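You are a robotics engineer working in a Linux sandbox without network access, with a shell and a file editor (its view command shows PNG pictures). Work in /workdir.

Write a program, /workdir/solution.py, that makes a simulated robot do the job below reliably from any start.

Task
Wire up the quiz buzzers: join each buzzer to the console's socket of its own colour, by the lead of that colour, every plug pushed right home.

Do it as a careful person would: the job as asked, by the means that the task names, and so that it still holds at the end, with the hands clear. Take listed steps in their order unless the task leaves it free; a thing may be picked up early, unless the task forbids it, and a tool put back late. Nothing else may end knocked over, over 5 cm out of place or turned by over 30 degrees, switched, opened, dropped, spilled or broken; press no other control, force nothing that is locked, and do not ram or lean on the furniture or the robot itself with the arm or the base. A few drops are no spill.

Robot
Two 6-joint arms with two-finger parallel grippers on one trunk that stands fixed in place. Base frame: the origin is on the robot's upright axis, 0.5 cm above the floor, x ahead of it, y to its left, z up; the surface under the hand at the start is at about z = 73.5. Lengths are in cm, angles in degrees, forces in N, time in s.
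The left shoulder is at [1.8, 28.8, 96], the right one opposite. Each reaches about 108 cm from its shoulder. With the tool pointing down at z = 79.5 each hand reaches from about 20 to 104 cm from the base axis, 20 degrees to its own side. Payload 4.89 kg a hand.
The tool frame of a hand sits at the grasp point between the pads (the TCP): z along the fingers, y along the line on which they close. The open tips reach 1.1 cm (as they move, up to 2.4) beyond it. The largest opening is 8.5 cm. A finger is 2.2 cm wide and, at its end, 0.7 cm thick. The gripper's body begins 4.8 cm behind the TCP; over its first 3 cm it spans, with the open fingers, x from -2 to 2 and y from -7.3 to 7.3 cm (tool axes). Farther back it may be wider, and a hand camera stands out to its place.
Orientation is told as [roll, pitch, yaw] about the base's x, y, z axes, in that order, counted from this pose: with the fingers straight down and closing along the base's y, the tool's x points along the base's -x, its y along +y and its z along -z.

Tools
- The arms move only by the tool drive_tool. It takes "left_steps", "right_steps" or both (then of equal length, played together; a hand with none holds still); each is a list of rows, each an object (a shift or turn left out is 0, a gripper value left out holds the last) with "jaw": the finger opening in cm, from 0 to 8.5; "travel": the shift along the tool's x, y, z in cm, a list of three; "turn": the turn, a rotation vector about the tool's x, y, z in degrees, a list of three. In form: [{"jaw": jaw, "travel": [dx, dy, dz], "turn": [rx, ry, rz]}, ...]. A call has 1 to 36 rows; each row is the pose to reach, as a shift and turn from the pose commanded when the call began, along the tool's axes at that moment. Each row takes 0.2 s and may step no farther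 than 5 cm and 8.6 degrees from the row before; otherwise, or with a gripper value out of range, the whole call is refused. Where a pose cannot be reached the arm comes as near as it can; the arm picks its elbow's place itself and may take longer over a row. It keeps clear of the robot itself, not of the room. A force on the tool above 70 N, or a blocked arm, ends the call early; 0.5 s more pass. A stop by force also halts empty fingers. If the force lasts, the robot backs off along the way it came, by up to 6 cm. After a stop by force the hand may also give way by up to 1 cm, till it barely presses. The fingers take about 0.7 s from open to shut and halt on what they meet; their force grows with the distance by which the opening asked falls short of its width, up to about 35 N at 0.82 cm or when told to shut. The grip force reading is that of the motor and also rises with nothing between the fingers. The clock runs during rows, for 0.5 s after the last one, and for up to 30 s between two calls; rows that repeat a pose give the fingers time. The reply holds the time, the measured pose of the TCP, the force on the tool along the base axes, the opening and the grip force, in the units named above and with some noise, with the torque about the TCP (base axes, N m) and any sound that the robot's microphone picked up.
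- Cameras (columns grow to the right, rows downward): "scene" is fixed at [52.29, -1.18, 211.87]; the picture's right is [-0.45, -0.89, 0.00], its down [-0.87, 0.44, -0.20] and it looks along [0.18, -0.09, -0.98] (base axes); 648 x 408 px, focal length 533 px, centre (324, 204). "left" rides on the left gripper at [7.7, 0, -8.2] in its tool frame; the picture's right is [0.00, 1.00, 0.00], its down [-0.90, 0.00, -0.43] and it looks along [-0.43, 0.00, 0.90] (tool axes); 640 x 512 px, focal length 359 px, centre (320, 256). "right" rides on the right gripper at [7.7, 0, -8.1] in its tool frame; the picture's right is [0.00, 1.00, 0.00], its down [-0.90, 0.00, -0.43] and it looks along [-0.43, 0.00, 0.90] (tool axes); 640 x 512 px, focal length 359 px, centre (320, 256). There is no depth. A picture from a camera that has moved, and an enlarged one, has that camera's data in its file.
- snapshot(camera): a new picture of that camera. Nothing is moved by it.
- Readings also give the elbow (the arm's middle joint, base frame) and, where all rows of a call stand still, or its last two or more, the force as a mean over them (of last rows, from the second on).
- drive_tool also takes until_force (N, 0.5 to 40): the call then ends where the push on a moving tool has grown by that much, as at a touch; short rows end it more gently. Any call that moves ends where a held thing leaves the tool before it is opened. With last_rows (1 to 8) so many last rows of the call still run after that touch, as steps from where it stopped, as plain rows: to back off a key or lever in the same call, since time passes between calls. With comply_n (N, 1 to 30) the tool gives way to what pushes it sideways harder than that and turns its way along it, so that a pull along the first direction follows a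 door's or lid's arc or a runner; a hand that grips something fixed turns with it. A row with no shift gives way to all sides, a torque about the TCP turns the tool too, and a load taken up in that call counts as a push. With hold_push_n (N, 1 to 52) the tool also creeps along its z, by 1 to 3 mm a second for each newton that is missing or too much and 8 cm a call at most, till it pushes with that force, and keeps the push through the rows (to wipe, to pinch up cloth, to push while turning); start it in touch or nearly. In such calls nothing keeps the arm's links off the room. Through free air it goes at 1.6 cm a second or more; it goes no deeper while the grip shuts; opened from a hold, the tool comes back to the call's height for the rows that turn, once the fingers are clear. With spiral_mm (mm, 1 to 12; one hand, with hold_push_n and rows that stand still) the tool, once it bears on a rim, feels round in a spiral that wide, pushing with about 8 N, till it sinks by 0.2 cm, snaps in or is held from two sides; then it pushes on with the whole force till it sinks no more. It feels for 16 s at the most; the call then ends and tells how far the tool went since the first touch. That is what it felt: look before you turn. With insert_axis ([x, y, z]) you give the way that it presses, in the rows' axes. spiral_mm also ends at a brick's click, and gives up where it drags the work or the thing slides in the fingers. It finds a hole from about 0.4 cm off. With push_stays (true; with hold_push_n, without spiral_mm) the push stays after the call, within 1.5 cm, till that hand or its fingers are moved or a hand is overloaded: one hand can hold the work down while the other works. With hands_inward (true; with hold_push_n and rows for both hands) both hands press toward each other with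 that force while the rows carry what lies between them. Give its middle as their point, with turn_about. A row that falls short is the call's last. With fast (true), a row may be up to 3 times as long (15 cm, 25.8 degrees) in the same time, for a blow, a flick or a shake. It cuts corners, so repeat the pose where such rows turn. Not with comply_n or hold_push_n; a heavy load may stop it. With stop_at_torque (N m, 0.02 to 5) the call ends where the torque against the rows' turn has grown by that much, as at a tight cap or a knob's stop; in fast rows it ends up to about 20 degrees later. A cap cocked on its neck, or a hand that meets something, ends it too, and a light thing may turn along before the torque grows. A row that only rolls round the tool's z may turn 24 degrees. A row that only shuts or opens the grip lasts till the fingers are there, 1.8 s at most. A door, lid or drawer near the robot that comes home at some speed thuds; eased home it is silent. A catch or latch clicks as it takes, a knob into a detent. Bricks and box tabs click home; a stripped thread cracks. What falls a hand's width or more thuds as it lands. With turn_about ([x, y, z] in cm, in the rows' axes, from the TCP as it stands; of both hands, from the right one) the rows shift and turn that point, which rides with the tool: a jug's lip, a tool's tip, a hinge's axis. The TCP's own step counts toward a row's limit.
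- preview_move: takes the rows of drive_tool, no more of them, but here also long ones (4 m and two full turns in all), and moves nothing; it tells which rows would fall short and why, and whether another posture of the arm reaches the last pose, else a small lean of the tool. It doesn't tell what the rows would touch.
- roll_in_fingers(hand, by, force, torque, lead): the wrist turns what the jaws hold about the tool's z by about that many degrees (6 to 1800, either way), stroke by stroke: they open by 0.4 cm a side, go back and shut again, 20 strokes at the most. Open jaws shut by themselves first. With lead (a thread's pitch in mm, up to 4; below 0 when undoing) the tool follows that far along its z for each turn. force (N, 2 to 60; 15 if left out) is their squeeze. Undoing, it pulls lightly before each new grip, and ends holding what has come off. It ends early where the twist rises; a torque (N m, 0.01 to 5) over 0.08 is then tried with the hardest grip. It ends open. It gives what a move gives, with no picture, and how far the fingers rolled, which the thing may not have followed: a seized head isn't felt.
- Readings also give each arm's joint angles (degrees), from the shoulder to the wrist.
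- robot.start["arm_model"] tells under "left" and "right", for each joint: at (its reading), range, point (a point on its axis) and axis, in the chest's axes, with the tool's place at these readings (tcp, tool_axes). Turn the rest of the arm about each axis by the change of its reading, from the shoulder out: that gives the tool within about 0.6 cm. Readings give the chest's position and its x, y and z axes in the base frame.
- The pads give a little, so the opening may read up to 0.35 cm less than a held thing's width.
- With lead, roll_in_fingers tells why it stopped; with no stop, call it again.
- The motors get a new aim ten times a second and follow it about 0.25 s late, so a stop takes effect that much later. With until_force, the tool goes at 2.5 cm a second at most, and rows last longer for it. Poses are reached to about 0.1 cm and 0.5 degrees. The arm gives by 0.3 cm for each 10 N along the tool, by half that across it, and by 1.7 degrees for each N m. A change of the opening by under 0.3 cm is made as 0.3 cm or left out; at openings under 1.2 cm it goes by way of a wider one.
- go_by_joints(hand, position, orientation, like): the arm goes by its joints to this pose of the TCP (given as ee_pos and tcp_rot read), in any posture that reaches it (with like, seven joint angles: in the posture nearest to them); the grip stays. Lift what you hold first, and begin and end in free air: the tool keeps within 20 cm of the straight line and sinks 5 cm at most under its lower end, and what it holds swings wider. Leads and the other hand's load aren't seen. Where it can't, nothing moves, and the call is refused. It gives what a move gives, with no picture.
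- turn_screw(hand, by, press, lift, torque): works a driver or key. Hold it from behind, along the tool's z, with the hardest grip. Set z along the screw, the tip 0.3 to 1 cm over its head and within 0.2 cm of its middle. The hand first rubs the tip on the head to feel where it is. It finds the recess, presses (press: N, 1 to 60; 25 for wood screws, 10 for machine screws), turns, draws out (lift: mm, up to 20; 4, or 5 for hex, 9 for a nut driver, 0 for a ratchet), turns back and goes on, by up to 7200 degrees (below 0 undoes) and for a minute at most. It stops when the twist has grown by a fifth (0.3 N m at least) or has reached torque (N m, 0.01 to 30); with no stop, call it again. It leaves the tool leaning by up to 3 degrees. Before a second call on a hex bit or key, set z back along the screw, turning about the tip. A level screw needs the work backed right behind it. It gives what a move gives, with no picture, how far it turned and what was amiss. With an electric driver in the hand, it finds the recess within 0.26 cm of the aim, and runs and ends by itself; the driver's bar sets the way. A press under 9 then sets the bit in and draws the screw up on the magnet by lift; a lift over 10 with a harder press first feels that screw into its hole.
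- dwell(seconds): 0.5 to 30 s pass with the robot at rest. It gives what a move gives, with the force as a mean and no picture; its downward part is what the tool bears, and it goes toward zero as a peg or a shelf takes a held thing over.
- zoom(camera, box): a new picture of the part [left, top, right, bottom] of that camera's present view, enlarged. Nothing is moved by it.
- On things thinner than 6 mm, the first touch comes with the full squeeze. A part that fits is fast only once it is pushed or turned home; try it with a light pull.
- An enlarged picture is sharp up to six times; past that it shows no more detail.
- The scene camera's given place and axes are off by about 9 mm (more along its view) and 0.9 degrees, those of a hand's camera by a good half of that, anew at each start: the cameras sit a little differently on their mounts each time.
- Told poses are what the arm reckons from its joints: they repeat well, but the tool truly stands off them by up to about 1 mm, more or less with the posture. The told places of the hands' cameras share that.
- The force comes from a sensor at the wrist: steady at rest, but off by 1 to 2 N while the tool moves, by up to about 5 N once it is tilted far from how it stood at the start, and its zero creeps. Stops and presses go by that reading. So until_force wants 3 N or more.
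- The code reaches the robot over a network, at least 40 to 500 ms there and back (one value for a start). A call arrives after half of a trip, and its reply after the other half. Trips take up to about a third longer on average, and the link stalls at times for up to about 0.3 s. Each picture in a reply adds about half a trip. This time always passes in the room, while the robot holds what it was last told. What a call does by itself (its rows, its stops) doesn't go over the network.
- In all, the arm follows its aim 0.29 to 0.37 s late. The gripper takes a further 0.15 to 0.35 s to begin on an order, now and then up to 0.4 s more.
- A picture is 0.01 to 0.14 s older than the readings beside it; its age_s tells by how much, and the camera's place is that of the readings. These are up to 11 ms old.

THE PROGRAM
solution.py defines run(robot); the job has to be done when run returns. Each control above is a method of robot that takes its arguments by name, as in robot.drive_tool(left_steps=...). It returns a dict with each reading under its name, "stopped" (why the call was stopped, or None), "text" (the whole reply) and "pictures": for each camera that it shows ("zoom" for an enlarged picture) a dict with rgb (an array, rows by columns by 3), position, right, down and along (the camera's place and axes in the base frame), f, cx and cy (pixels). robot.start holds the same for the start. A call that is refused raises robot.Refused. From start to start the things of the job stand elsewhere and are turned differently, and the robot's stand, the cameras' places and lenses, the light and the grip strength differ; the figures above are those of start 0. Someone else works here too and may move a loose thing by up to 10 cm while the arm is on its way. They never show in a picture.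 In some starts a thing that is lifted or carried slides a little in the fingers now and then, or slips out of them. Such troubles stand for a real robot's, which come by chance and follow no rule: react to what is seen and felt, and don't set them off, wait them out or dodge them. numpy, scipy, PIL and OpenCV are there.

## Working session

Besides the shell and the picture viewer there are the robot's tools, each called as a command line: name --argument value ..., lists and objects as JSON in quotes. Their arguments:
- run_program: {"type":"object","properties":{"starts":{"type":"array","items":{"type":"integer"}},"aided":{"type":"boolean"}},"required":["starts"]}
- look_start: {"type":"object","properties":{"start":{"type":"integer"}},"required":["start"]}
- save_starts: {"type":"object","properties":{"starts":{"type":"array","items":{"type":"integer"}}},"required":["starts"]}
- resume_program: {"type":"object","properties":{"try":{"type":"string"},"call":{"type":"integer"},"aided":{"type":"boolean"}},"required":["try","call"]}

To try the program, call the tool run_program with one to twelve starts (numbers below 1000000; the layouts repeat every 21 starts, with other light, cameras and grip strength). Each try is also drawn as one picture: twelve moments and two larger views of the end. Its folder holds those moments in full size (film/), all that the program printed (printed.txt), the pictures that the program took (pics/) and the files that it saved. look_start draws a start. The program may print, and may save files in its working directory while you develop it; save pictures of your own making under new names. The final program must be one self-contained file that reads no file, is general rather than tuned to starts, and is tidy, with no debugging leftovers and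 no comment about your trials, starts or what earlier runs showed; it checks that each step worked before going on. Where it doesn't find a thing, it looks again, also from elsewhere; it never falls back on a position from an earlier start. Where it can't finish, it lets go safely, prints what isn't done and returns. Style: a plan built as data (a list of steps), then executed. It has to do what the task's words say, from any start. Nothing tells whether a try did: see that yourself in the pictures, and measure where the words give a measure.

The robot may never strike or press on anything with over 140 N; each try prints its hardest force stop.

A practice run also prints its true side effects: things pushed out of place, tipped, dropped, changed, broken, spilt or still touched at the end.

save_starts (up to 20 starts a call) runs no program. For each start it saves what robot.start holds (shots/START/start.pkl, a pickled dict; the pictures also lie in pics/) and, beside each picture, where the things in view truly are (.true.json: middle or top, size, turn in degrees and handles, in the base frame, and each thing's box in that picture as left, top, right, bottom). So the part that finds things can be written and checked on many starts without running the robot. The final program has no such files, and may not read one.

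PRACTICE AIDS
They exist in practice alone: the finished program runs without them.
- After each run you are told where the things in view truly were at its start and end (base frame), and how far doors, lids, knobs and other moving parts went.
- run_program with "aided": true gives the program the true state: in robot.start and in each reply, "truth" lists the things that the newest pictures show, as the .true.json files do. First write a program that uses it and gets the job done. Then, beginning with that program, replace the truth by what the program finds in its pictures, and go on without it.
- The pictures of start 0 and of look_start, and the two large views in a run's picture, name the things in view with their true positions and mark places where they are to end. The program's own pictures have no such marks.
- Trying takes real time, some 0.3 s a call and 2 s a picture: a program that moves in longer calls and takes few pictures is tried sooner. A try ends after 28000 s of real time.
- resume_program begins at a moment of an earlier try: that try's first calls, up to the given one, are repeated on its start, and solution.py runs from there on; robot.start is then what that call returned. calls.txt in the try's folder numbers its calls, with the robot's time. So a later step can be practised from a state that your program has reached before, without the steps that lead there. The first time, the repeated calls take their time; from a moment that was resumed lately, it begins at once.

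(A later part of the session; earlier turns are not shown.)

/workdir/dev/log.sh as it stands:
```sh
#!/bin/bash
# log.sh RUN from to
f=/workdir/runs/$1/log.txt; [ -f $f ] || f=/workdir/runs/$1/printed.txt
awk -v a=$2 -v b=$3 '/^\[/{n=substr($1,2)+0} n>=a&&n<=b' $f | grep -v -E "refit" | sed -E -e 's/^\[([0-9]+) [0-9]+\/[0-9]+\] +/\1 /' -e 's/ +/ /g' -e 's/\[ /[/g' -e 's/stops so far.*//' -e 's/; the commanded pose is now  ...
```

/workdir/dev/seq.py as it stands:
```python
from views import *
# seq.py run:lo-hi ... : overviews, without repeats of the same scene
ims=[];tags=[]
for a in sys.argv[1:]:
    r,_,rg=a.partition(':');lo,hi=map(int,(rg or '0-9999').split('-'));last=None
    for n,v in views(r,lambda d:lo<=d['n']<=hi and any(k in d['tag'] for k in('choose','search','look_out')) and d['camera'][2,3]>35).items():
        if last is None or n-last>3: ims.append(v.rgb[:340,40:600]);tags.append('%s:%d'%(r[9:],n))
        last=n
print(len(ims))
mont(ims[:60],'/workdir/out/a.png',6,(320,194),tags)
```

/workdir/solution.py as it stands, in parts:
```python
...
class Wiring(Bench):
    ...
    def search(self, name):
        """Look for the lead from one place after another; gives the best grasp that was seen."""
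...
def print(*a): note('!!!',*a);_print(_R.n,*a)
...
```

run_program --starts '[1070,1091]' --aided true

```text
start 1070: the program ran to its end; ended at 593 s after 202 calls; force stops 0; side effects: none; picture: runs/024_start1070/film.png
truly, at the start (base frame, cm): red lead middle [67.5, 9.7, 73.4]; red jack plug middle [79.8, 10.6, 73.8], turned -94.0 degrees; red jack plug middle [79.6, 7.0, 73.8], turned -94.0 degrees; yellow lead middle [65.7, 1.4, 73.4]; yellow jack plug middle [78.0, 2.9, 73.8], turned -92.0 degrees; yellow jack plug middle [77.9, -0.7, 73.8], turned -92.0 degrees; green lead middle [67.2, 15.5, 73.4]; green jack plug middle [79.4, 17.8, 73.8], turned -87.0 degrees; green jack plug middle [79.6, 14.3, 73.8], turned -87.0 degrees; blue lead middle [69.0, -20.6, 73.4]; blue jack plug middle [81.1, -18.2, 73.8], turned -87.0 degrees; blue jack plug middle [81.3, -21.8, 73.8], turned -87.0 degrees; white lead middle [68.7, -5.5, 73.4]; white jack plug middle [81.0, -3.7, 73.8], turned -90.0 degrees; white jack plug middle [81.0, -7.3, 73.8], turned -90.0 degrees; purple lead middle [82.8, -21.2, 73.9]
truly, at the end (base frame, cm): red lead middle [67.5, 9.7, 73.4]; red jack plug middle [79.8, 10.6, 73.8], turned -94.0 degrees; red jack plug middle [79.6, 7.0, 73.8], turned -94.0 degrees; yellow lead middle [65.7, 1.4, 73.4]; yellow jack plug middle [78.0, 2.9, 73.8], turned -92.0 degrees; yellow jack plug middle [77.9, -0.7, 73.8], turned -92.0 degrees; green lead middle [67.2, 15.5, 73.4]; green jack plug middle [79.4, 17.8, 73.8], turned -87.0 degrees; green jack plug middle [79.6, 14.3, 73.8], turned -87.0 degrees; blue lead middle [73.3, -14.3, 74.7]; blue jack plug middle [88.0, -4.4, 76.3], turned -90.0 degrees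; blue jack plug middle [77.8, -27.5, 76.3], turned -91.0 degrees; white lead middle [73.7, -20.2, 75.4]; white jack plug middle [87.9, -9.2, 76.3], turned -90.0 degrees; white jack plug middle [77.8, -34.3, 76.3], turned -91.0 degrees; purple lead middle [74.6, -25.8, 75.7]
202 Not home: red buzzer plug, red console plug, yellow buzzer plug, yellow console plug, green buzzer plug, green console plug

start 1091: the program ran to its end; ended at 611 s after 199 calls; force stops 0; side effects: none; picture: runs/024_start1091/film.png
truly, at the start (base frame, cm): red lead middle [67.5, 9.7, 74.0]; red jack plug middle [79.8, 10.6, 74.4], turned -94.0 degrees; red jack plug middle [79.6, 7.0, 74.4], turned -94.0 degrees; yellow lead middle [65.7, 1.4, 74.0]; yellow jack plug middle [78.0, 2.9, 74.4], turned -92.0 degrees; yellow jack plug middle [77.9, -0.7, 74.4], turned -92.0 degrees; green lead middle [67.2, 15.5, 74.0]; green jack plug middle [79.4, 17.8, 74.4], turned -87.0 degrees; green jack plug middle [79.6, 14.3, 74.4], turned -87.0 degrees; blue lead middle [69.0, -20.6, 74.0]; blue jack plug middle [81.1, -18.2, 74.4], turned -87.0 degrees; blue jack plug middle [81.3, -21.8, 74.4], turned -87.0 degrees; white lead middle [68.7, -5.5, 74.0]; white jack plug middle [81.0, -3.7, 74.4], turned -90.0 degrees; white jack plug middle [81.0, -7.3, 74.4], turned -90.0 degrees; purple lead middle [82.8, -21.2, 74.5]
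truly, at the end (base frame, cm): red lead middle [67.5, 9.7, 74.0]; red jack plug middle [79.8, 10.6, 74.4], turned -94.0 degrees; red jack plug middle [79.6, 7.0, 74.4], turned -94.0 degrees; yellow lead middle [65.7, 1.4, 74.0]; yellow jack plug middle [78.0, 2.9, 74.4], turned -92.0 degrees; yellow jack plug middle [77.9, -0.7, 74.4], turned -92.0 degrees; green lead middle [67.2, 15.5, 74.0]; green jack plug middle [79.4, 17.8, 74.4], turned -87.0 degrees; green jack plug middle [79.6, 14.3, 74.4], turned -87.0 degrees; blue lead middle [73.4, -14.3, 75.3]; blue jack plug middle [88.0, -4.4, 76.9], turned -90.0 degrees; blue jack plug middle [77.8, -27.5, 76.9], turned -91.0 degrees; white lead middle [73.7, -20.1, 76.0]; white jack plug middle [87.9, -9.2, 76.9], turned -90.0 degrees; white jack plug middle [77.8, -34.3, 76.9], turned -91.0 degrees; purple lead middle [74.7, -25.8, 76.4]
199 Not home: red buzzer plug, red console plug, yellow buzzer plug, yellow console plug, green buzzer plug, green console plug
```

```bash
cd /workdir/dev; grep -c thud ../runs/024*/log.txt; bash log.sh 024_start1070 32 62 150; python3 seq.py 024_start1070 024_start1091
```

```text
../runs/024_start1070/log.txt:0
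../runs/024_start1091/log.txt:0
32 r 1 [-12.44 -20.2 2.45] [-0.2 0.1 3.6] F [0.2 0. 0.1] w 0.32 
33 r 13 {until: 7} [-22.54 -26.01 3.55] [0. 0.4 0.1] F [-0.1 -0.4 0.1] w 0.32 
34 r 2 {until: 4} [-22.55 -26. 3.14] [0. 0.4 0.1] F [-0.1 -0.1 -0.3] w 0.32 
35 r 1 [-22.56 -26.01 3.14] [0.4 0. 0.1] F [0.1 -0.4 0.3] w 1.31 
36 r 1 [-22.56 -26.01 3.14] [0.4 0. 0.1] F [-0.2 -0.2 0.2] w 4.05 
37 r 3 {until: 7} [-22.62 -26. 12.46] [0.4 0. 0.1] F [0.2 -0.5 -0.3] w 4.05 
38 r 5 {until: 7} [-16.88 -16.8 26.84] [-0.3 0.1 -0.2] F [0.3 -0.3 -0.8] w 8.51 
39 look look_out
39 best_grasp (buzzer, blue) right [-17.81 -29.82 0.7 0. -55.79] behind 0.0 tc 0.0 (True, -0.3, 0.7, 0, 2.2, 18, 0, 0) cost -0.1
40 r 5 [-11.43 -29.63 12.81] [0.3 0.1 -0.2] F [0.1 -0.3 -0.1] w 8.51 
41 look choose_grasp
41 best_grasp (buzzer, blue) right [-17.83 -29.83 0.7 0. -55.28] behind 0.0 tc 0.0 (True, -0.3, 0.7, 0, 2.2, 18, 0, 0) cost -0.1
42 r 11 [-19.34 -27.62 7.96] [-0. -18.1 -55. ] F [0.1 0.8 0.3] w 2.23 
43 look take
43 best_fit [0.04 0. -0.01 0.12 0.16] 0.67
44 r 11 {until: 4} [-18.42 -29.11 2.75] [0. -18.2 -55. ] F [0.3 0.5 0.6] w 2.23 
45 r 1 [-18.42 -29.1 2.76] [0. -18.2 -55.5] F [0.4 0.4 1.1] w 1.45 
46 r 18 {until: 7} [-17.14 -25.63 5.29] [-0.1 -18.3 0.4] F [0.1 0.3 -0.1] w 1.45 
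47 look look_at_plug<aim
47 best_fit [0.02 -0.08 0. -0.47 -0.42] 0.61
48 r 3 {until: 7} [-17.15 -25.64 15.29] [-0.1 -18.2 0.4] F [0.3 -0.1 -0.8] w 1.45 
49 look look_at_plug<aim
50 r 3 {until: 7} [-17.12 -25.64 5.3 ] [-0.1 -18.2 0.4] F [0.5 0.2 0.2] w 1.45 
50 best_fit [0.03 -0.08 -0.01 -0.47 -0.03] 0.65
50 aim (buzzer, blue) [0. 0.02 -0.01] [-16.13 -25.72 3.22 -0.35 0.34] bite 1.65
51 r 16 {until: 7} [-14.12 -25.52 5.21] [0.2 -17.6 -0.4] F [1. -0.2 -0.3] w 1.45 stopped in row 16 : FORCE
52 r 24 {until: 40} [-12.08 -25.53 5.22] [0. -16.4 -0.4] F [-29.2 -2.8 3.2] w 1.45 heard: snap
53 r 2 [-12.09 -25.54 5.21] [0. -16.9 -0.3] F [-15.4 -2.2 0.6] w 1.45 
54 r 1 [-12.09 -25.54 5.22] [0. -16.9 -0.4] F [-0.1 0.3 0. ] w 2.28 
55 r 2 {until: 7} [-13.99 -25.54 12.52] [-0. -18. 0.2] F [0.3 0. -1. ] w 2.28 
56 r 1 {until: 7} [-11.77 -25.4 14.36] [0.4 -14.9 -0.3] F [0.1 0. -0.2] w 8.51 
57 look inspect
57 plug_gap blue [-10.02 -25.61 3.2 ] -0.027191740126911057
57 === aside (console, blue) 3.5
58 r 5 {until: 7} [-16.88 -16.73 26.83] [-0.3 -0.2 -0.3] F [0.2 -0.5 -0.5] w 8.51 
59 look look_out
60 look covered<<genexpr>
60 pinned_down blue [-8.26 -16.33 0.7 -0. 3.35] True
60 === connect (buzzer, purple)
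61 r 1 [-16.94 -16.82 26.82] [0.1 0.2 0.2] F [-0.2 -0.1 -0.4] w 8.51 
62 look look_out
62 best_grasp (buzzer, purple) right [4.44 -24.31 0.7 -0. 9.23] behind 0.0 tc 0.0 (True, -0.3, 0.7, 0, 2.2, 12, 7, 0) cost 0.8
20
```

View /workdir/out/a.png

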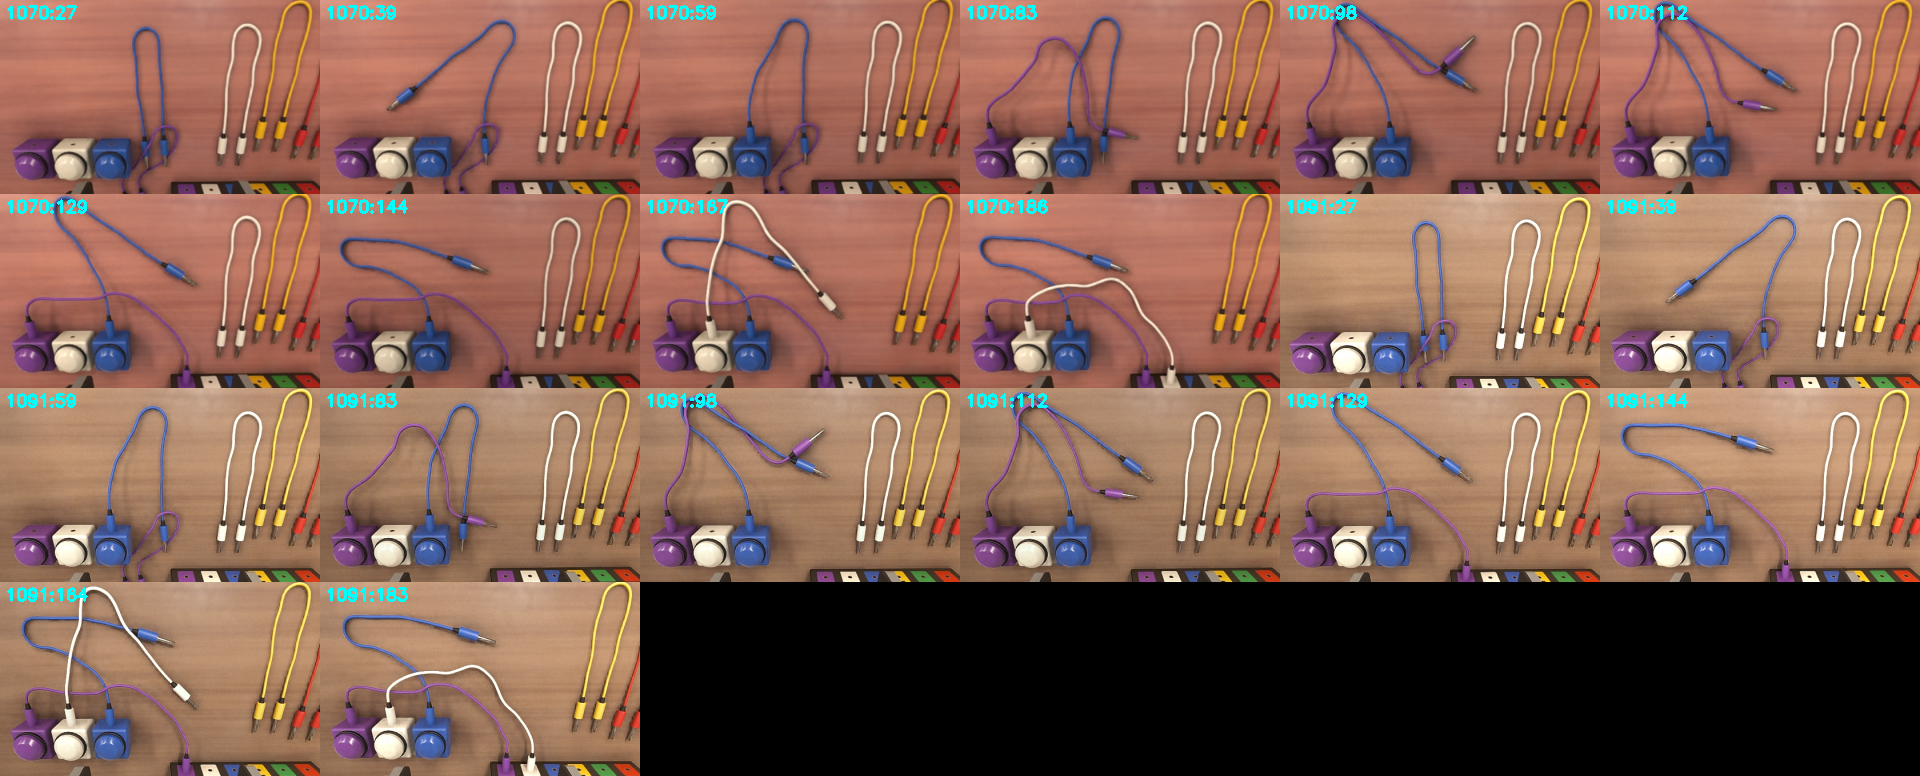

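```bash
cd /workdir; cat src/*.py > solution.py; cp solution.py dev/final_v2.py; awk 'length>110' solution.py; python3 - <<'E'
import ast,re
s=open('/workdir/solution.py').read();t=ast.parse(s)
names=[n.name for n in ast.walk(t) if isinstance(n,(ast.FunctionDef,ast.ClassDef))]
for n in t.body:
    if isinstance(n,ast.Assign): names+=[x.id for tg in n.targets for x in ast.walk(tg) if isinstance(x,ast.Name)]
print('unused:',[n for n in names if len(re.findall(r'\b'+n+r'\b',s))<2])
print([l for l in s.split('\n') if re.search(r'open\(|pickle|truth|print\(',l)])
E
wc -l solution.py; df -h /workdir | tail -1
```

```text
unused: ['run']
['                print(step.action.__name__, *itertools.chain(*step.arguments[:1]), "-", reason)', '    print("Not home: " + ", ".join(undone) if undone else "All twelve plugs are home.")']
1497 solution.py
/dev/vda        252G   11G   71G  13% /
```

run_program --starts '[231,232,233,234,235,236,237,238,239,240,241]'

```text
start 231: the program ran to its end; ended at 985 s after 339 calls; force stops 0; side effects: none; picture: runs/025_start231/film.png
truly, at the start (base frame, cm): red lead middle [69.7, -0.8, 75.0]; red jack plug middle [82.1, -0.7, 75.4], turned -98.0 degrees; red jack plug middle [81.6, -4.3, 75.4], turned -98.0 degrees; yellow lead middle [69.8, -7.4, 75.0]; yellow jack plug middle [82.1, -8.9, 75.4], turned -105.0 degrees; yellow jack plug middle [81.1, -12.3, 75.4], turned -105.0 degrees; green lead middle [73.3, 6.3, 75.0]; green jack plug middle [85.7, 5.5, 75.4], turned -102.0 degrees; green jack plug middle [85.0, 2.0, 75.4], turned -102.0 degrees; blue lead middle [74.7, -30.0, 75.1]; blue jack plug middle [86.8, -33.1, 75.4], turned -120.0 degrees; blue jack plug middle [85.0, -36.2, 75.4],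 turned -120.0 degrees; white lead middle [70.3, -15.0, 75.0]; white jack plug middle [82.7, -16.1, 75.4], turned -103.0 degrees; white jack plug middle [81.8, -19.6, 75.4], turned -103.0 degrees; purple lead middle [64.7, -27.1, 75.0]
truly, at the end (base frame, cm): red lead middle [80.6, 11.4, 77.6]; red jack plug middle [86.8, 25.1, 77.9], turned -102.0 degrees; red jack plug middle [90.9, -3.5, 77.9], turned -102.0 degrees; yellow lead middle [79.8, 3.9, 77.5]; yellow jack plug middle [85.4, 18.5, 77.9], turned -102.0 degrees; yellow jack plug middle [88.9, -12.9, 77.9], turned -102.0 degrees; green lead middle [76.5, 1.8, 76.2]; green jack plug middle [84.0, 11.8, 77.9], turned -102.0 degrees; green jack plug middle [89.9, -8.2, 77.8], turned -102.0 degrees; blue lead middle [71.5, -24.6, 76.3]; blue jack plug middle [87.9, -17.6, 77.9], turned -102.0 degrees; blue jack plug middle [73.3, -38.2, 77.9], turned -102.0 degrees; white lead middle [70.7, -30.3, 76.9]; white jack plug middle [86.9, -22.3, 77.9], turned -102.0 degrees; white jack plug middle [71.8, -44.8, 77.9], turned -103.0 degrees; purple lead middle [70.1, -36.2, 77.3]
All twelve plugs are home.

start 232: the program ran to its end; ended at 1013 s after 333 calls; force stops 0; side effects: none; picture: runs/025_start232/film.png
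truly, at the start (base frame, cm): red lead middle [63.2, 35.0, 73.8]; red jack plug middle [74.7, 39.4, 74.2], turned -78.0 degrees; red jack plug middle [75.5, 35.9, 74.2], turned -78.0 degrees; yellow lead middle [66.4, 28.4, 73.8]; yellow jack plug middle [78.0, 32.7, 74.2], turned -78.0 degrees; yellow jack plug middle [78.8, 29.2, 74.2], turned -78.0 degrees; green lead middle [57.1, 42.8, 73.8]; green jack plug middle [69.1, 45.8, 74.2], turned -84.0 degrees; green jack plug middle [69.5, 42.3, 74.2], turned -84.0 degrees; blue lead middle [73.1, 9.1, 73.8]; blue jack plug middle [85.4, 11.2, 74.2], turned -89.0 degrees; blue jack plug middle [85.4, 7.6, 74.2], turned -89.0 degrees; white lead middle [68.1, 21.7, 73.8]; white jack plug middle [79.6, 26.2, 74.2], turned -77.0 degrees; white jack plug middle [80.4, 22.7, 74.2], turned -77.0 degrees; purple lead middle [64.6, 13.7, 73.8]
truly, at the end (base frame, cm): red lead middle [68.0, 49.5, 76.4]; red jack plug middle [67.9, 64.6, 76.7], turned -77.0 degrees; red jack plug middle [83.6, 40.3, 76.7], turned -78.0 degrees; yellow lead middle [70.4, 42.3, 76.3]; yellow jack plug middle [69.4, 58.0, 76.7], turned -77.0 degrees; yellow jack plug middle [85.7, 30.9, 76.7], turned -78.0 degrees; green lead middle [68.2, 39.1, 75.0]; green jack plug middle [70.9, 51.4, 76.7], turned -77.0 degrees; green jack plug middle [84.7, 35.6, 76.7], turned -78.0 degrees; blue lead middle [74.8, 13.2, 75.1]; blue jack plug middle [86.8, 26.2, 76.7], turned -77.0 degrees; blue jack plug middle [82.1, 1.4, 76.7], turned -77.0 degrees; white lead middle [76.5, 7.6, 75.7]; white jack plug middle [87.8, 21.6, 76.7], turned -77.0 degrees; white jack plug middle [83.6, -5.2, 76.7], turned -78.0 degrees; purple lead middle [78.5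, 1.9, 76.1]
All twelve plugs are home.

start 233: the program ran to its end; ended at 1121 s after 375 calls; force stops 0; side effects: none; picture: runs/025_start233/film.png
truly, at the start (base frame, cm): red lead middle [67.5, 26.8, 74.5]; red jack plug middle [79.7, 29.3, 74.7], turned -84.0 degrees; red jack plug middle [79.7, 25.6, 74.7], turned -89.0 degrees; yellow lead middle [70.1, 19.7, 74.3]; yellow jack plug middle [82.3, 21.7, 74.7], turned -89.0 degrees; yellow jack plug middle [82.3, 18.1, 74.7], turned -89.0 degrees; green lead middle [74.9, 31.4, 74.3]; green jack plug middle [85.4, 37.7, 74.7], turned -68.0 degrees; green jack plug middle [87.1, 34.4, 74.7], turned -68.0 degrees; blue lead middle [70.6, -2.6, 74.3]; blue jack plug middle [82.6, 0.6, 74.7], turned -83.0 degrees; blue jack plug middle [83.0, -3.0, 74.7], turned -83.0 degrees; white lead middle [69.8, 11.9, 74.3]; white jack plug middle [81.9, 14.4, 74.7], turned -87.0 degrees; white jack plug middle [82.1, 10.8, 74.7], turned -87.0 degrees; purple lead middle [71.2, 4.8, 74.3]
truly, at the end (base frame, cm): red lead middle [74.0, 40.5, 76.9]; red jack plug middle [76.0, 55.5, 77.2], turned -85.0 degrees; red jack plug middle [88.3, 29.3, 77.2], turned -85.0 degrees; yellow lead middle [75.5, 33.0, 76.7]; yellow jack plug middle [76.6, 48.7, 77.2], turned -85.0 degrees; yellow jack plug middle [89.2, 19.7, 77.2], turned -85.0 degrees; green lead middle [72.9, 30.1, 75.5]; green jack plug middle [77.2, 41.9, 77.2], turned -85.0 degrees; green jack plug middle [88.7, 24.5, 77.2], turned -85.0 degrees; blue lead middle [76.0, 3.6, 75.6]; blue jack plug middle [89.6, 14.9, 77.2], turned -85.0 degrees; blue jack plug middle [81.7, -9.1, 77.2], turned -85.0 degrees; white lead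 middle [76.8, -2.2, 76.2]; white jack plug middle [90.0, 10.1, 77.2], turned -85.0 degrees; white jack plug middle [82.2, -15.8, 77.2], turned -85.0 degrees; purple lead middle [78.1, -8.1, 76.5]
connect buzzer white - the plug is not home
All twelve plugs are home.

start 234: the program ran to its end; ended at 968 s after 332 calls; force stops 0; side effects: none; picture: runs/025_start234/film.png
truly, at the start (base frame, cm): red lead middle [69.9, 3.2, 73.7]; red jack plug middle [82.2, 3.2, 74.1], turned -98.0 degrees; red jack plug middle [81.7, -0.3, 74.1], turned -98.0 degrees; yellow lead middle [71.4, -4.4, 73.7]; yellow jack plug middle [83.8, -4.5, 74.1], turned -99.0 degrees; yellow jack plug middle [83.2, -8.0, 74.1], turned -99.0 degrees; green lead middle [73.9, 10.9, 73.7]; green jack plug middle [86.3, 10.1, 74.1], turned -102.0 degrees; green jack plug middle [85.5, 6.6, 74.1], turned -102.0 degrees; blue lead middle [78.3, -25.1, 73.7]; blue jack plug middle [89.4, -30.3, 74.1], turned -123.0 degrees; blue jack plug middle [87.6, -33.4, 74.1], turned -124.0 degrees; white lead middle [65.8, -10.9, 73.7]; white jack plug middle [78.2, -11.3, 74.1], turned -100.0 degrees; white jack plug middle [77.5, -14.8, 74.1], turned -100.0 degrees; purple lead middle [71.0, -18.2, 73.8]
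truly, at the end (base frame, cm): red lead middle [80.6, 15.3, 76.2]; red jack plug middle [86.1, 29.4, 76.5], turned -99.0 degrees; red jack plug middle [91.7, 0.9, 76.5], turned -99.0 degrees; yellow lead middle [80.2, 7.8, 76.1]; yellow jack plug middle [85.1, 22.6, 76.5], turned -99.0 degrees; yellow jack plug middle [90.2, -8.5, 76.5], turned -100.0 degrees; green lead middle [77.0, 5.5, 74.9]; green jack plug middle [84.0, 15.9, 76.5], turned -99.0 degrees; green jack plug middle [91.0, -3.8, 76.5], turned -99.0 degrees; blue lead middle [73.5, -21.0, 74.9]; blue jack plug middle [89.5, -13.3, 76.5], turned -99.0 degrees; blue jack plug middle [75.9, -34.6, 76.5], turned -99.0 degrees; white lead middle [73.0, -26.8, 75.6]; white jack plug middle [88.7, -18.0, 76.5], turned -99.0 degrees; white jack plug middle [74.9, -41.3, 76.5], turned -99.0 degrees; purple lead middle [72.7, -32.8, 75.9]
All twelve plugs are home.

start 235: the program ran to its end; ended at 1036 s after 330 calls; force stops 0; side effects: none; picture: runs/025_start235/film.png
truly, at the start (base frame, cm): red lead middle [67.1, -14.6, 73.5]; red jack plug middle [79.5, -14.7, 73.9], turned -99.0 degrees; red jack plug middle [78.9, -18.3, 73.9], turned -99.0 degrees; yellow lead middle [66.5, -20.8, 73.5]; yellow jack plug middle [78.8, -22.1, 73.9], turned -105.0 degrees; yellow jack plug middle [77.9, -25.6, 73.9], turned -105.0 degrees; green lead middle [71.0, -6.9, 73.5]; green jack plug middle [83.3, -8.5, 73.9], turned -106.0 degrees; green jack plug middle [82.3, -11.9, 73.9], turned -106.0 degrees; blue lead middle [73.2, -48.9, 77.2]; blue jack plug middle [84.2, -49.9, 73.9], turned -106.0 degrees; blue jack plug middle [83.2, -53.4, 73.9], turned -106.0 degrees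; white lead middle [64.3, -27.2, 73.5]; white jack plug middle [76.6, -29.0, 73.9], turned -107.0 degrees; white jack plug middle [75.6, -32.4, 73.9], turned -107.0 degrees; purple lead middle [59.4, -36.8, 73.5]
truly, at the end (base frame, cm): red lead middle [77.6, -2.1, 76.1]; red jack plug middle [84.4, 11.3, 76.4], turned -104.0 degrees; red jack plug middle [87.2, -17.5, 76.4], turned -105.0 degrees; yellow lead middle [76.4, -9.6, 76.0]; yellow jack plug middle [82.7, 4.7, 76.4], turned -104.0 degrees; yellow jack plug middle [84.7, -26.8, 76.4], turned -105.0 degrees; green lead middle [73.0, -11.6, 74.7]; green jack plug middle [81.0, -1.8, 76.4], turned -104.0 degrees; green jack plug middle [86.0, -22.1, 76.4], turned -105.0 degrees; blue lead middle [66.6, -37.6, 75.6]; blue jack plug middle [83.6, -31.4, 76.4], turned -105.0 degrees; blue jack plug middle [68.0, -51.3, 76.4], turned -105.0 degrees; white lead middle [65.8, -43.3, 75.9]; white jack plug middle [82.4, -36.1, 76.4], turned -105.0 degrees; white jack plug middle [66.3, -57.9, 76.4], turned -105.0 degrees; purple lead middle [65.0, -49.2, 76.0]
All twelve plugs are home.

start 236: the program ran to its end; ended at 1014 s after 328 calls; force stops 0; side effects: none; picture: runs/025_start236/film.png
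truly, at the start (base frame, cm): red lead middle [65.7, 6.6, 74.7]; red jack plug middle [77.6, 9.6, 75.1], turned -84.0 degrees; red jack plug middle [78.0, 6.0, 75.1], turned -84.0 degrees; yellow lead middle [68.1, 1.1, 74.8]; yellow jack plug middle [81.0, 2.1, 75.1], turned -92.0 degrees; yellow jack plug middle [79.5, -1.5, 75.1], turned -89.0 degrees; green lead middle [82.4, 16.8, 74.7]; green jack plug middle [93.3, 23.0, 75.1], turned -78.0 degrees; green jack plug middle [94.0, 19.5, 75.1], turned -78.0 degrees; blue lead middle [76.0, -18.9, 74.8]; blue jack plug middle [88.3, -20.6, 75.1], turned -104.0 degrees; blue jack plug middle [87.3, -23.9, 75.1], turned -108.0 degrees; white lead middle [65.9, -5.4, 74.7]; white jack plug middle [77.9, -4.7, 75.1], turned -96.0 degrees; white jack plug middle [78.2, -8.5, 75.1], turned -99.0 degrees; purple lead middle [71.3, -15.0, 74.8]
truly, at the end (base frame, cm): red lead middle [75.3, 21.2, 77.1]; red jack plug middle [78.3, 36.0, 77.5], turned -88.0 degrees; red jack plug middle [88.7, 9.0, 77.6], turned -89.0 degrees; yellow lead middle [76.1, 13.7, 76.9]; yellow jack plug middle [78.4, 29.2, 77.6], turned -89.0 degrees; yellow jack plug middle [88.9, -0.6, 77.6], turned -90.0 degrees; green lead middle [74.2, 10.2, 75.9]; green jack plug middle [78.5, 22.4, 77.6], turned -89.0 degrees; green jack plug middle [88.8, 4.2, 77.5], turned -89.0 degrees; blue lead middle [74.5, -15.7, 76.0]; blue jack plug middle [88.9, -5.4, 77.5], turned -89.0 degrees; blue jack plug middle [79.3, -28.7, 77.5], turned -89.0 degrees; white lead middle [75.0, -21.6, 76.6]; white jack plug middle [89.0, -10.2, 77.5], turned -89.0 degrees; white jack plug middle [79.4, -35.5, 77.6], turned -89.0 degrees; purple lead middle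 [75.8, -27.5, 76.9]
All twelve plugs are home.

start 237: the program ran to its end; ended at 997 s after 339 calls; force stops 0; side effects: none; picture: runs/025_start237/film.png
truly, at the start (base frame, cm): red lead middle [70.0, -11.4, 75.1]; red jack plug middle [82.4, -10.5, 75.5], turned -95.0 degrees; red jack plug middle [82.1, -14.1, 75.5], turned -95.0 degrees; yellow lead middle [69.7, -16.8, 75.1]; yellow jack plug middle [82.1, -17.7, 75.5], turned -103.0 degrees; yellow jack plug middle [81.3, -21.2, 75.5], turned -103.0 degrees; green lead middle [72.9, -2.7, 75.1]; green jack plug middle [85.2, -3.6, 75.5], turned -103.0 degrees; green jack plug middle [84.4, -7.1, 75.5], turned -103.0 degrees; blue lead middle [65.4, -37.2, 75.1]; blue jack plug middle [77.7, -38.7, 75.5], turned -105.0 degrees; blue jack plug middle [76.7, -42.1, 75.5], turned -105.0 degrees; white lead middle [68.4, -23.7, 75.1]; white jack plug middle [80.8, -24.9, 75.5], turned -104.0 degrees; white jack plug middle [79.9, -28.3, 75.5], turned -104.0 degrees; purple lead middle [68.0, -30.4, 75.1]
truly, at the end (base frame, cm): red lead middle [80.2, 2.3, 77.7]; red jack plug middle [86.6, 16.0, 78.0], turned -102.0 degrees; red jack plug middle [90.4, -12.7, 78.0], turned -103.0 degrees; yellow lead middle [79.3, -5.2, 77.6]; yellow jack plug middle [85.1, 9.3, 78.0], turned -102.0 degrees; yellow jack plug middle [88.2, -22.1, 78.0], turned -103.0 degrees; green lead middle [75.9, -7.2, 76.3]; green jack plug middle [83.6, 2.7, 78.0], turned -103.0 degrees; green jack plug middle [89.3, -17.4, 78.0], turned -103.0 degrees; blue lead middle [70.8, -33.4, 76.4]; blue jack plug middle [87.2, -26.8, 78.0], turned -103.0 degrees; blue jack plug middle [72.3, -47.2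, 78.0], turned -103.0 degrees; white lead middle [69.9, -39.2, 77.0]; white jack plug middle [86.1, -31.5, 78.0], turned -103.0 degrees; white jack plug middle [70.8, -53.8, 78.0], turned -103.0 degrees; purple lead middle [69.2, -45.2, 77.4]
All twelve plugs are home.

start 238: the program ran to its end; ended at 974 s after 327 calls; force stops 0; side effects: none; picture: runs/025_start238/film.png
truly, at the start (base frame, cm): red lead middle [71.8, -1.5, 74.9]; red jack plug middle [84.2, -2.3, 75.3], turned -102.0 degrees; red jack plug middle [83.4, -5.8, 75.3], turned -102.0 degrees; yellow lead middle [67.3, -6.5, 74.9]; yellow jack plug middle [79.5, -8.5, 75.3], turned -108.0 degrees; yellow jack plug middle [78.4, -12.0, 75.3], turned -108.0 degrees; green lead middle [71.1, 5.7, 74.9]; green jack plug middle [83.5, 4.8, 75.3], turned -103.0 degrees; green jack plug middle [82.7, 1.3, 75.3], turned -103.0 degrees; blue lead middle [63.3, -28.4, 74.9]; blue jack plug middle [75.7, -29.4, 75.3], turned -103.0 degrees; blue jack plug middle [74.9, -32.9, 75.3], turned -103.0 degrees; white lead middle [66.1, -14.3, 74.9]; white jack plug middle [78.4, -15.7, 75.3], turned -105.0 degrees; white jack plug middle [77.5, -19.1, 75.3], turned -105.0 degrees; purple lead middle [64.4, -21.7, 74.9]
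truly, at the end (base frame, cm): red lead middle [78.7, 10.9, 77.5]; red jack plug middle [84.8, 24.7, 77.8], turned -101.0 degrees; red jack plug middle [89.2, -3.9, 77.8], turned -102.0 degrees; yellow lead middle [78.0, 3.3, 77.4]; yellow jack plug middle [83.4, 18.1, 77.8], turned -101.0 degrees; yellow jack plug middle [87.3, -13.3, 77.8], turned -102.0 degrees; green lead middle [74.7, 1.3, 76.1]; green jack plug middle [82.1, 11.4, 77.8], turned -101.0 degrees; green jack plug middle [88.3, -8.6, 77.8], turned -102.0 degrees; blue lead middle [70.1, -25.0, 76.2]; blue jack plug middle [86.4, -18.0, 77.8], turned -101.0 degrees; blue jack plug middle [72.0, -38.8, 77.8], turned -102.0 degrees; white lead middle [69.3, -30.8, 76.8]; white jack plug middle [85.4, -22.7, 77.8], turned -101.0 degrees; white jack plug middle [70.6, -45.4, 77.8], turned -102.0 degrees; purple lead middle [68.8, -36.8, 77.2]
All twelve plugs are home.

start 239: the program ran to its end; ended at 1005 s after 365 calls; force stops 0; side effects: none; picture: runs/025_start239/film.png
truly, at the start (base frame, cm): red lead middle [70.0, -5.3, 73.6]; red jack plug middle [82.3, -4.7, 74.0], turned -96.0 degrees; red jack plug middle [81.9, -8.3, 74.0], turned -96.0 degrees; yellow lead middle [69.2, -12.4, 73.6]; yellow jack plug middle [81.5, -11.9, 74.0], turned -96.0 degrees; yellow jack plug middle [81.2, -15.4, 74.0], turned -96.0 degrees; green lead middle [71.6, 2.1, 73.6]; green jack plug middle [83.9, 2.4, 74.0], turned -97.0 degrees; green jack plug middle [83.5, -1.2, 74.0], turned -97.0 degrees; blue lead middle [78.9, -37.7, 73.6]; blue jack plug middle [89.9, -40.4, 74.0], turned -95.0 degrees; blue jack plug middle [89.6, -44.0, 74.0], turned -95.0 degrees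; white lead middle [67.1, -20.0, 73.6]; white jack plug middle [79.5, -19.5, 74.0], turned -96.0 degrees; white jack plug middle [79.1, -23.1, 74.0], turned -96.0 degrees; purple lead middle [65.0, -26.9, 73.6]
truly, at the end (base frame, cm): red lead middle [77.1, 7.8, 76.0]; red jack plug middle [82.0, 22.1, 76.5], turned -95.0 degrees; red jack plug middle [89.2, -6.0, 76.5], turned -96.0 degrees; yellow lead middle [77.4, 0.0, 76.1]; yellow jack plug middle [81.3, 15.3, 76.5], turned -95.0 degrees; yellow jack plug middle [88.2, -15.6, 76.5], turned -96.0 degrees; green lead middle [74.2, -2.2, 74.9]; green jack plug middle [80.6, 8.5, 76.5], turned -96.0 degrees; green jack plug middle [88.7, -10.8, 76.5], turned -96.0 degrees; blue lead middle [72.6, -27.9, 74.8]; blue jack plug middle [87.7, -20.3, 76.4], turned -96.0 degrees; blue jack plug middle [75.4, -42.4, 76.5], turned -96.0 degrees; white lead middle [72.0, -34.7, 75.4]; white jack plug middle [87.2, -25.1, 76.5], turned -96.0 degrees; white jack plug middle [74.7, -49.1, 76.5], turned -96.0 degrees; purple lead middle [72.1, -40.8, 75.8]
connect console yellow - the plug was not found from close above
connect console yellow - the plug was not found from close above
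All twelve plugs are home.

start 240: the program ran to its end; ended at 977 s after 330 calls; force stops 0; side effects: none; picture: runs/025_start240/film.png
truly, at the start (base frame, cm): red lead middle [73.7, -6.4, 74.4]; red jack plug middle [86.0, -7.3, 74.8], turned -103.0 degrees; red jack plug middle [85.2, -10.8, 74.8], turned -103.0 degrees; yellow lead middle [74.1, -12.6, 74.4]; yellow jack plug middle [86.3, -14.6, 74.8], turned -108.0 degrees; yellow jack plug middle [85.2, -18.0, 74.8], turned -108.0 degrees; green lead middle [71.5, 4.3, 74.4]; green jack plug middle [83.4, 0.9, 74.8], turned -114.0 degrees; green jack plug middle [81.9, -2.4, 74.8], turned -114.0 degrees; blue lead middle [66.0, -35.5, 74.4]; blue jack plug middle [78.4, -35.3, 74.8], turned -97.0 degrees; blue jack plug middle [77.9, -38.9, 74.8], turned -97.0 degrees; white lead middle [72.4, -19.4, 74.4]; white jack plug middle [84.6, -21.8, 74.8], turned -110.0 degrees; white jack plug middle [83.4, -25.2, 74.8], turned -110.0 degrees; purple lead middle [70.3, -27.6, 74.4]
truly, at the end (base frame, cm): red lead middle [82.6, 5.6, 77.0]; red jack plug middle [89.0, 19.3, 77.3], turned -102.0 degrees; red jack plug middle [92.7, -9.4, 77.3], turned -103.0 degrees; yellow lead middle [81.7, -1.9, 76.9]; yellow jack plug middle [87.5, 12.6, 77.3], turned -102.0 degrees; yellow jack plug middle [90.6, -18.8, 77.3], turned -103.0 degrees; green lead middle [78.5, -3.9, 75.4]; green jack plug middle [86.0, 6.0, 77.3], turned -103.0 degrees; green jack plug middle [91.7, -14.1, 77.2], turned -103.0 degrees; blue lead middle [73.1, -30.1, 75.6]; blue jack plug middle [89.6, -23.5, 77.2], turned -103.0 degrees; blue jack plug middle [74.7, -43.9, 77.2], turned -103.0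 degrees; white lead middle [72.2, -36.0, 76.3]; white jack plug middle [88.5, -28.2, 77.2], turned -103.0 degrees; white jack plug middle [73.2, -50.6, 77.3], turned -103.0 degrees; purple lead middle [71.6, -41.9, 76.6]
All twelve plugs are home.

start 241: the program ran to its end; ended at 919 s after 318 calls; force stops 0; side effects: none; picture: runs/025_start241/film.png
truly, at the start (base frame, cm): red lead middle [71.2, -0.4, 73.7]; red jack plug middle [83.6, -0.7, 74.1], turned -100.0 degrees; red jack plug middle [83.0, -4.3, 74.1], turned -100.0 degrees; yellow lead middle [68.4, -7.3, 73.7]; yellow jack plug middle [80.8, -7.4, 74.1], turned -99.0 degrees; yellow jack plug middle [80.2, -11.0, 74.1], turned -99.0 degrees; green lead middle [67.7, 5.9, 73.7]; green jack plug middle [80.1, 6.8, 74.1], turned -94.0 degrees; green jack plug middle [79.8, 3.2, 74.1], turned -94.0 degrees; blue lead middle [62.8, -28.1, 73.7]; blue jack plug middle [75.1, -29.0, 74.1], turned -103.0 degrees; blue jack plug middle [74.3, -32.5, 74.1], turned -103.0 degrees; white lead middle [66.7, -14.2, 73.7]; white jack plug middle [79.1, -14.6, 74.1], turned -101.0 degrees; white jack plug middle [78.5, -18.1, 74.1], turned -101.0 degrees; purple lead middle [67.1, -22.9, 73.7]
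truly, at the end (base frame, cm): red lead middle [77.0, 11.5, 76.3]; red jack plug middle [81.8, 25.8, 76.6], turned -96.0 degrees; red jack plug middle [88.8, -2.3, 76.6], turned -96.0 degrees; yellow lead middle [76.9, 4.0, 76.2]; yellow jack plug middle [81.1, 19.1, 76.6], turned -96.0 degrees; yellow jack plug middle [87.7, -11.8, 76.6], turned -97.0 degrees; green lead middle [73.8, 1.6, 74.9]; green jack plug middle [80.3, 12.3, 76.6], turned -96.0 degrees; green jack plug middle [88.2, -7.0, 76.5], turned -97.0 degrees; blue lead middle [71.6, -25.0, 75.0]; blue jack plug middle [87.2, -16.6, 76.6], turned -96.0 degrees; blue jack plug middle [74.7, -38.5, 76.6], turned -96.0 degrees; white lead middle [71.3, -30.9, 75.6]; white jack plug middle [86.7, -21.4, 76.6], turned -96.0 degrees; white jack plug middle [73.9, -45.3, 76.6], turned -96.0 degrees; purple lead middle [71.4, -36.9, 75.9]
All twelve plugs are home.
```

```bash
cd /workdir; cmp solution.py dev/final_v2.py && echo same; wc -l solution.py; ls runs | tail -15
```

```text
same
1497 solution.py
023_start1112
023_start131
024_start1070
024_start1091
025_start231
025_start232
025_start233
025_start234
025_start235
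025_start236
025_start237
025_start238
025_start239
025_start240
025_start241
```

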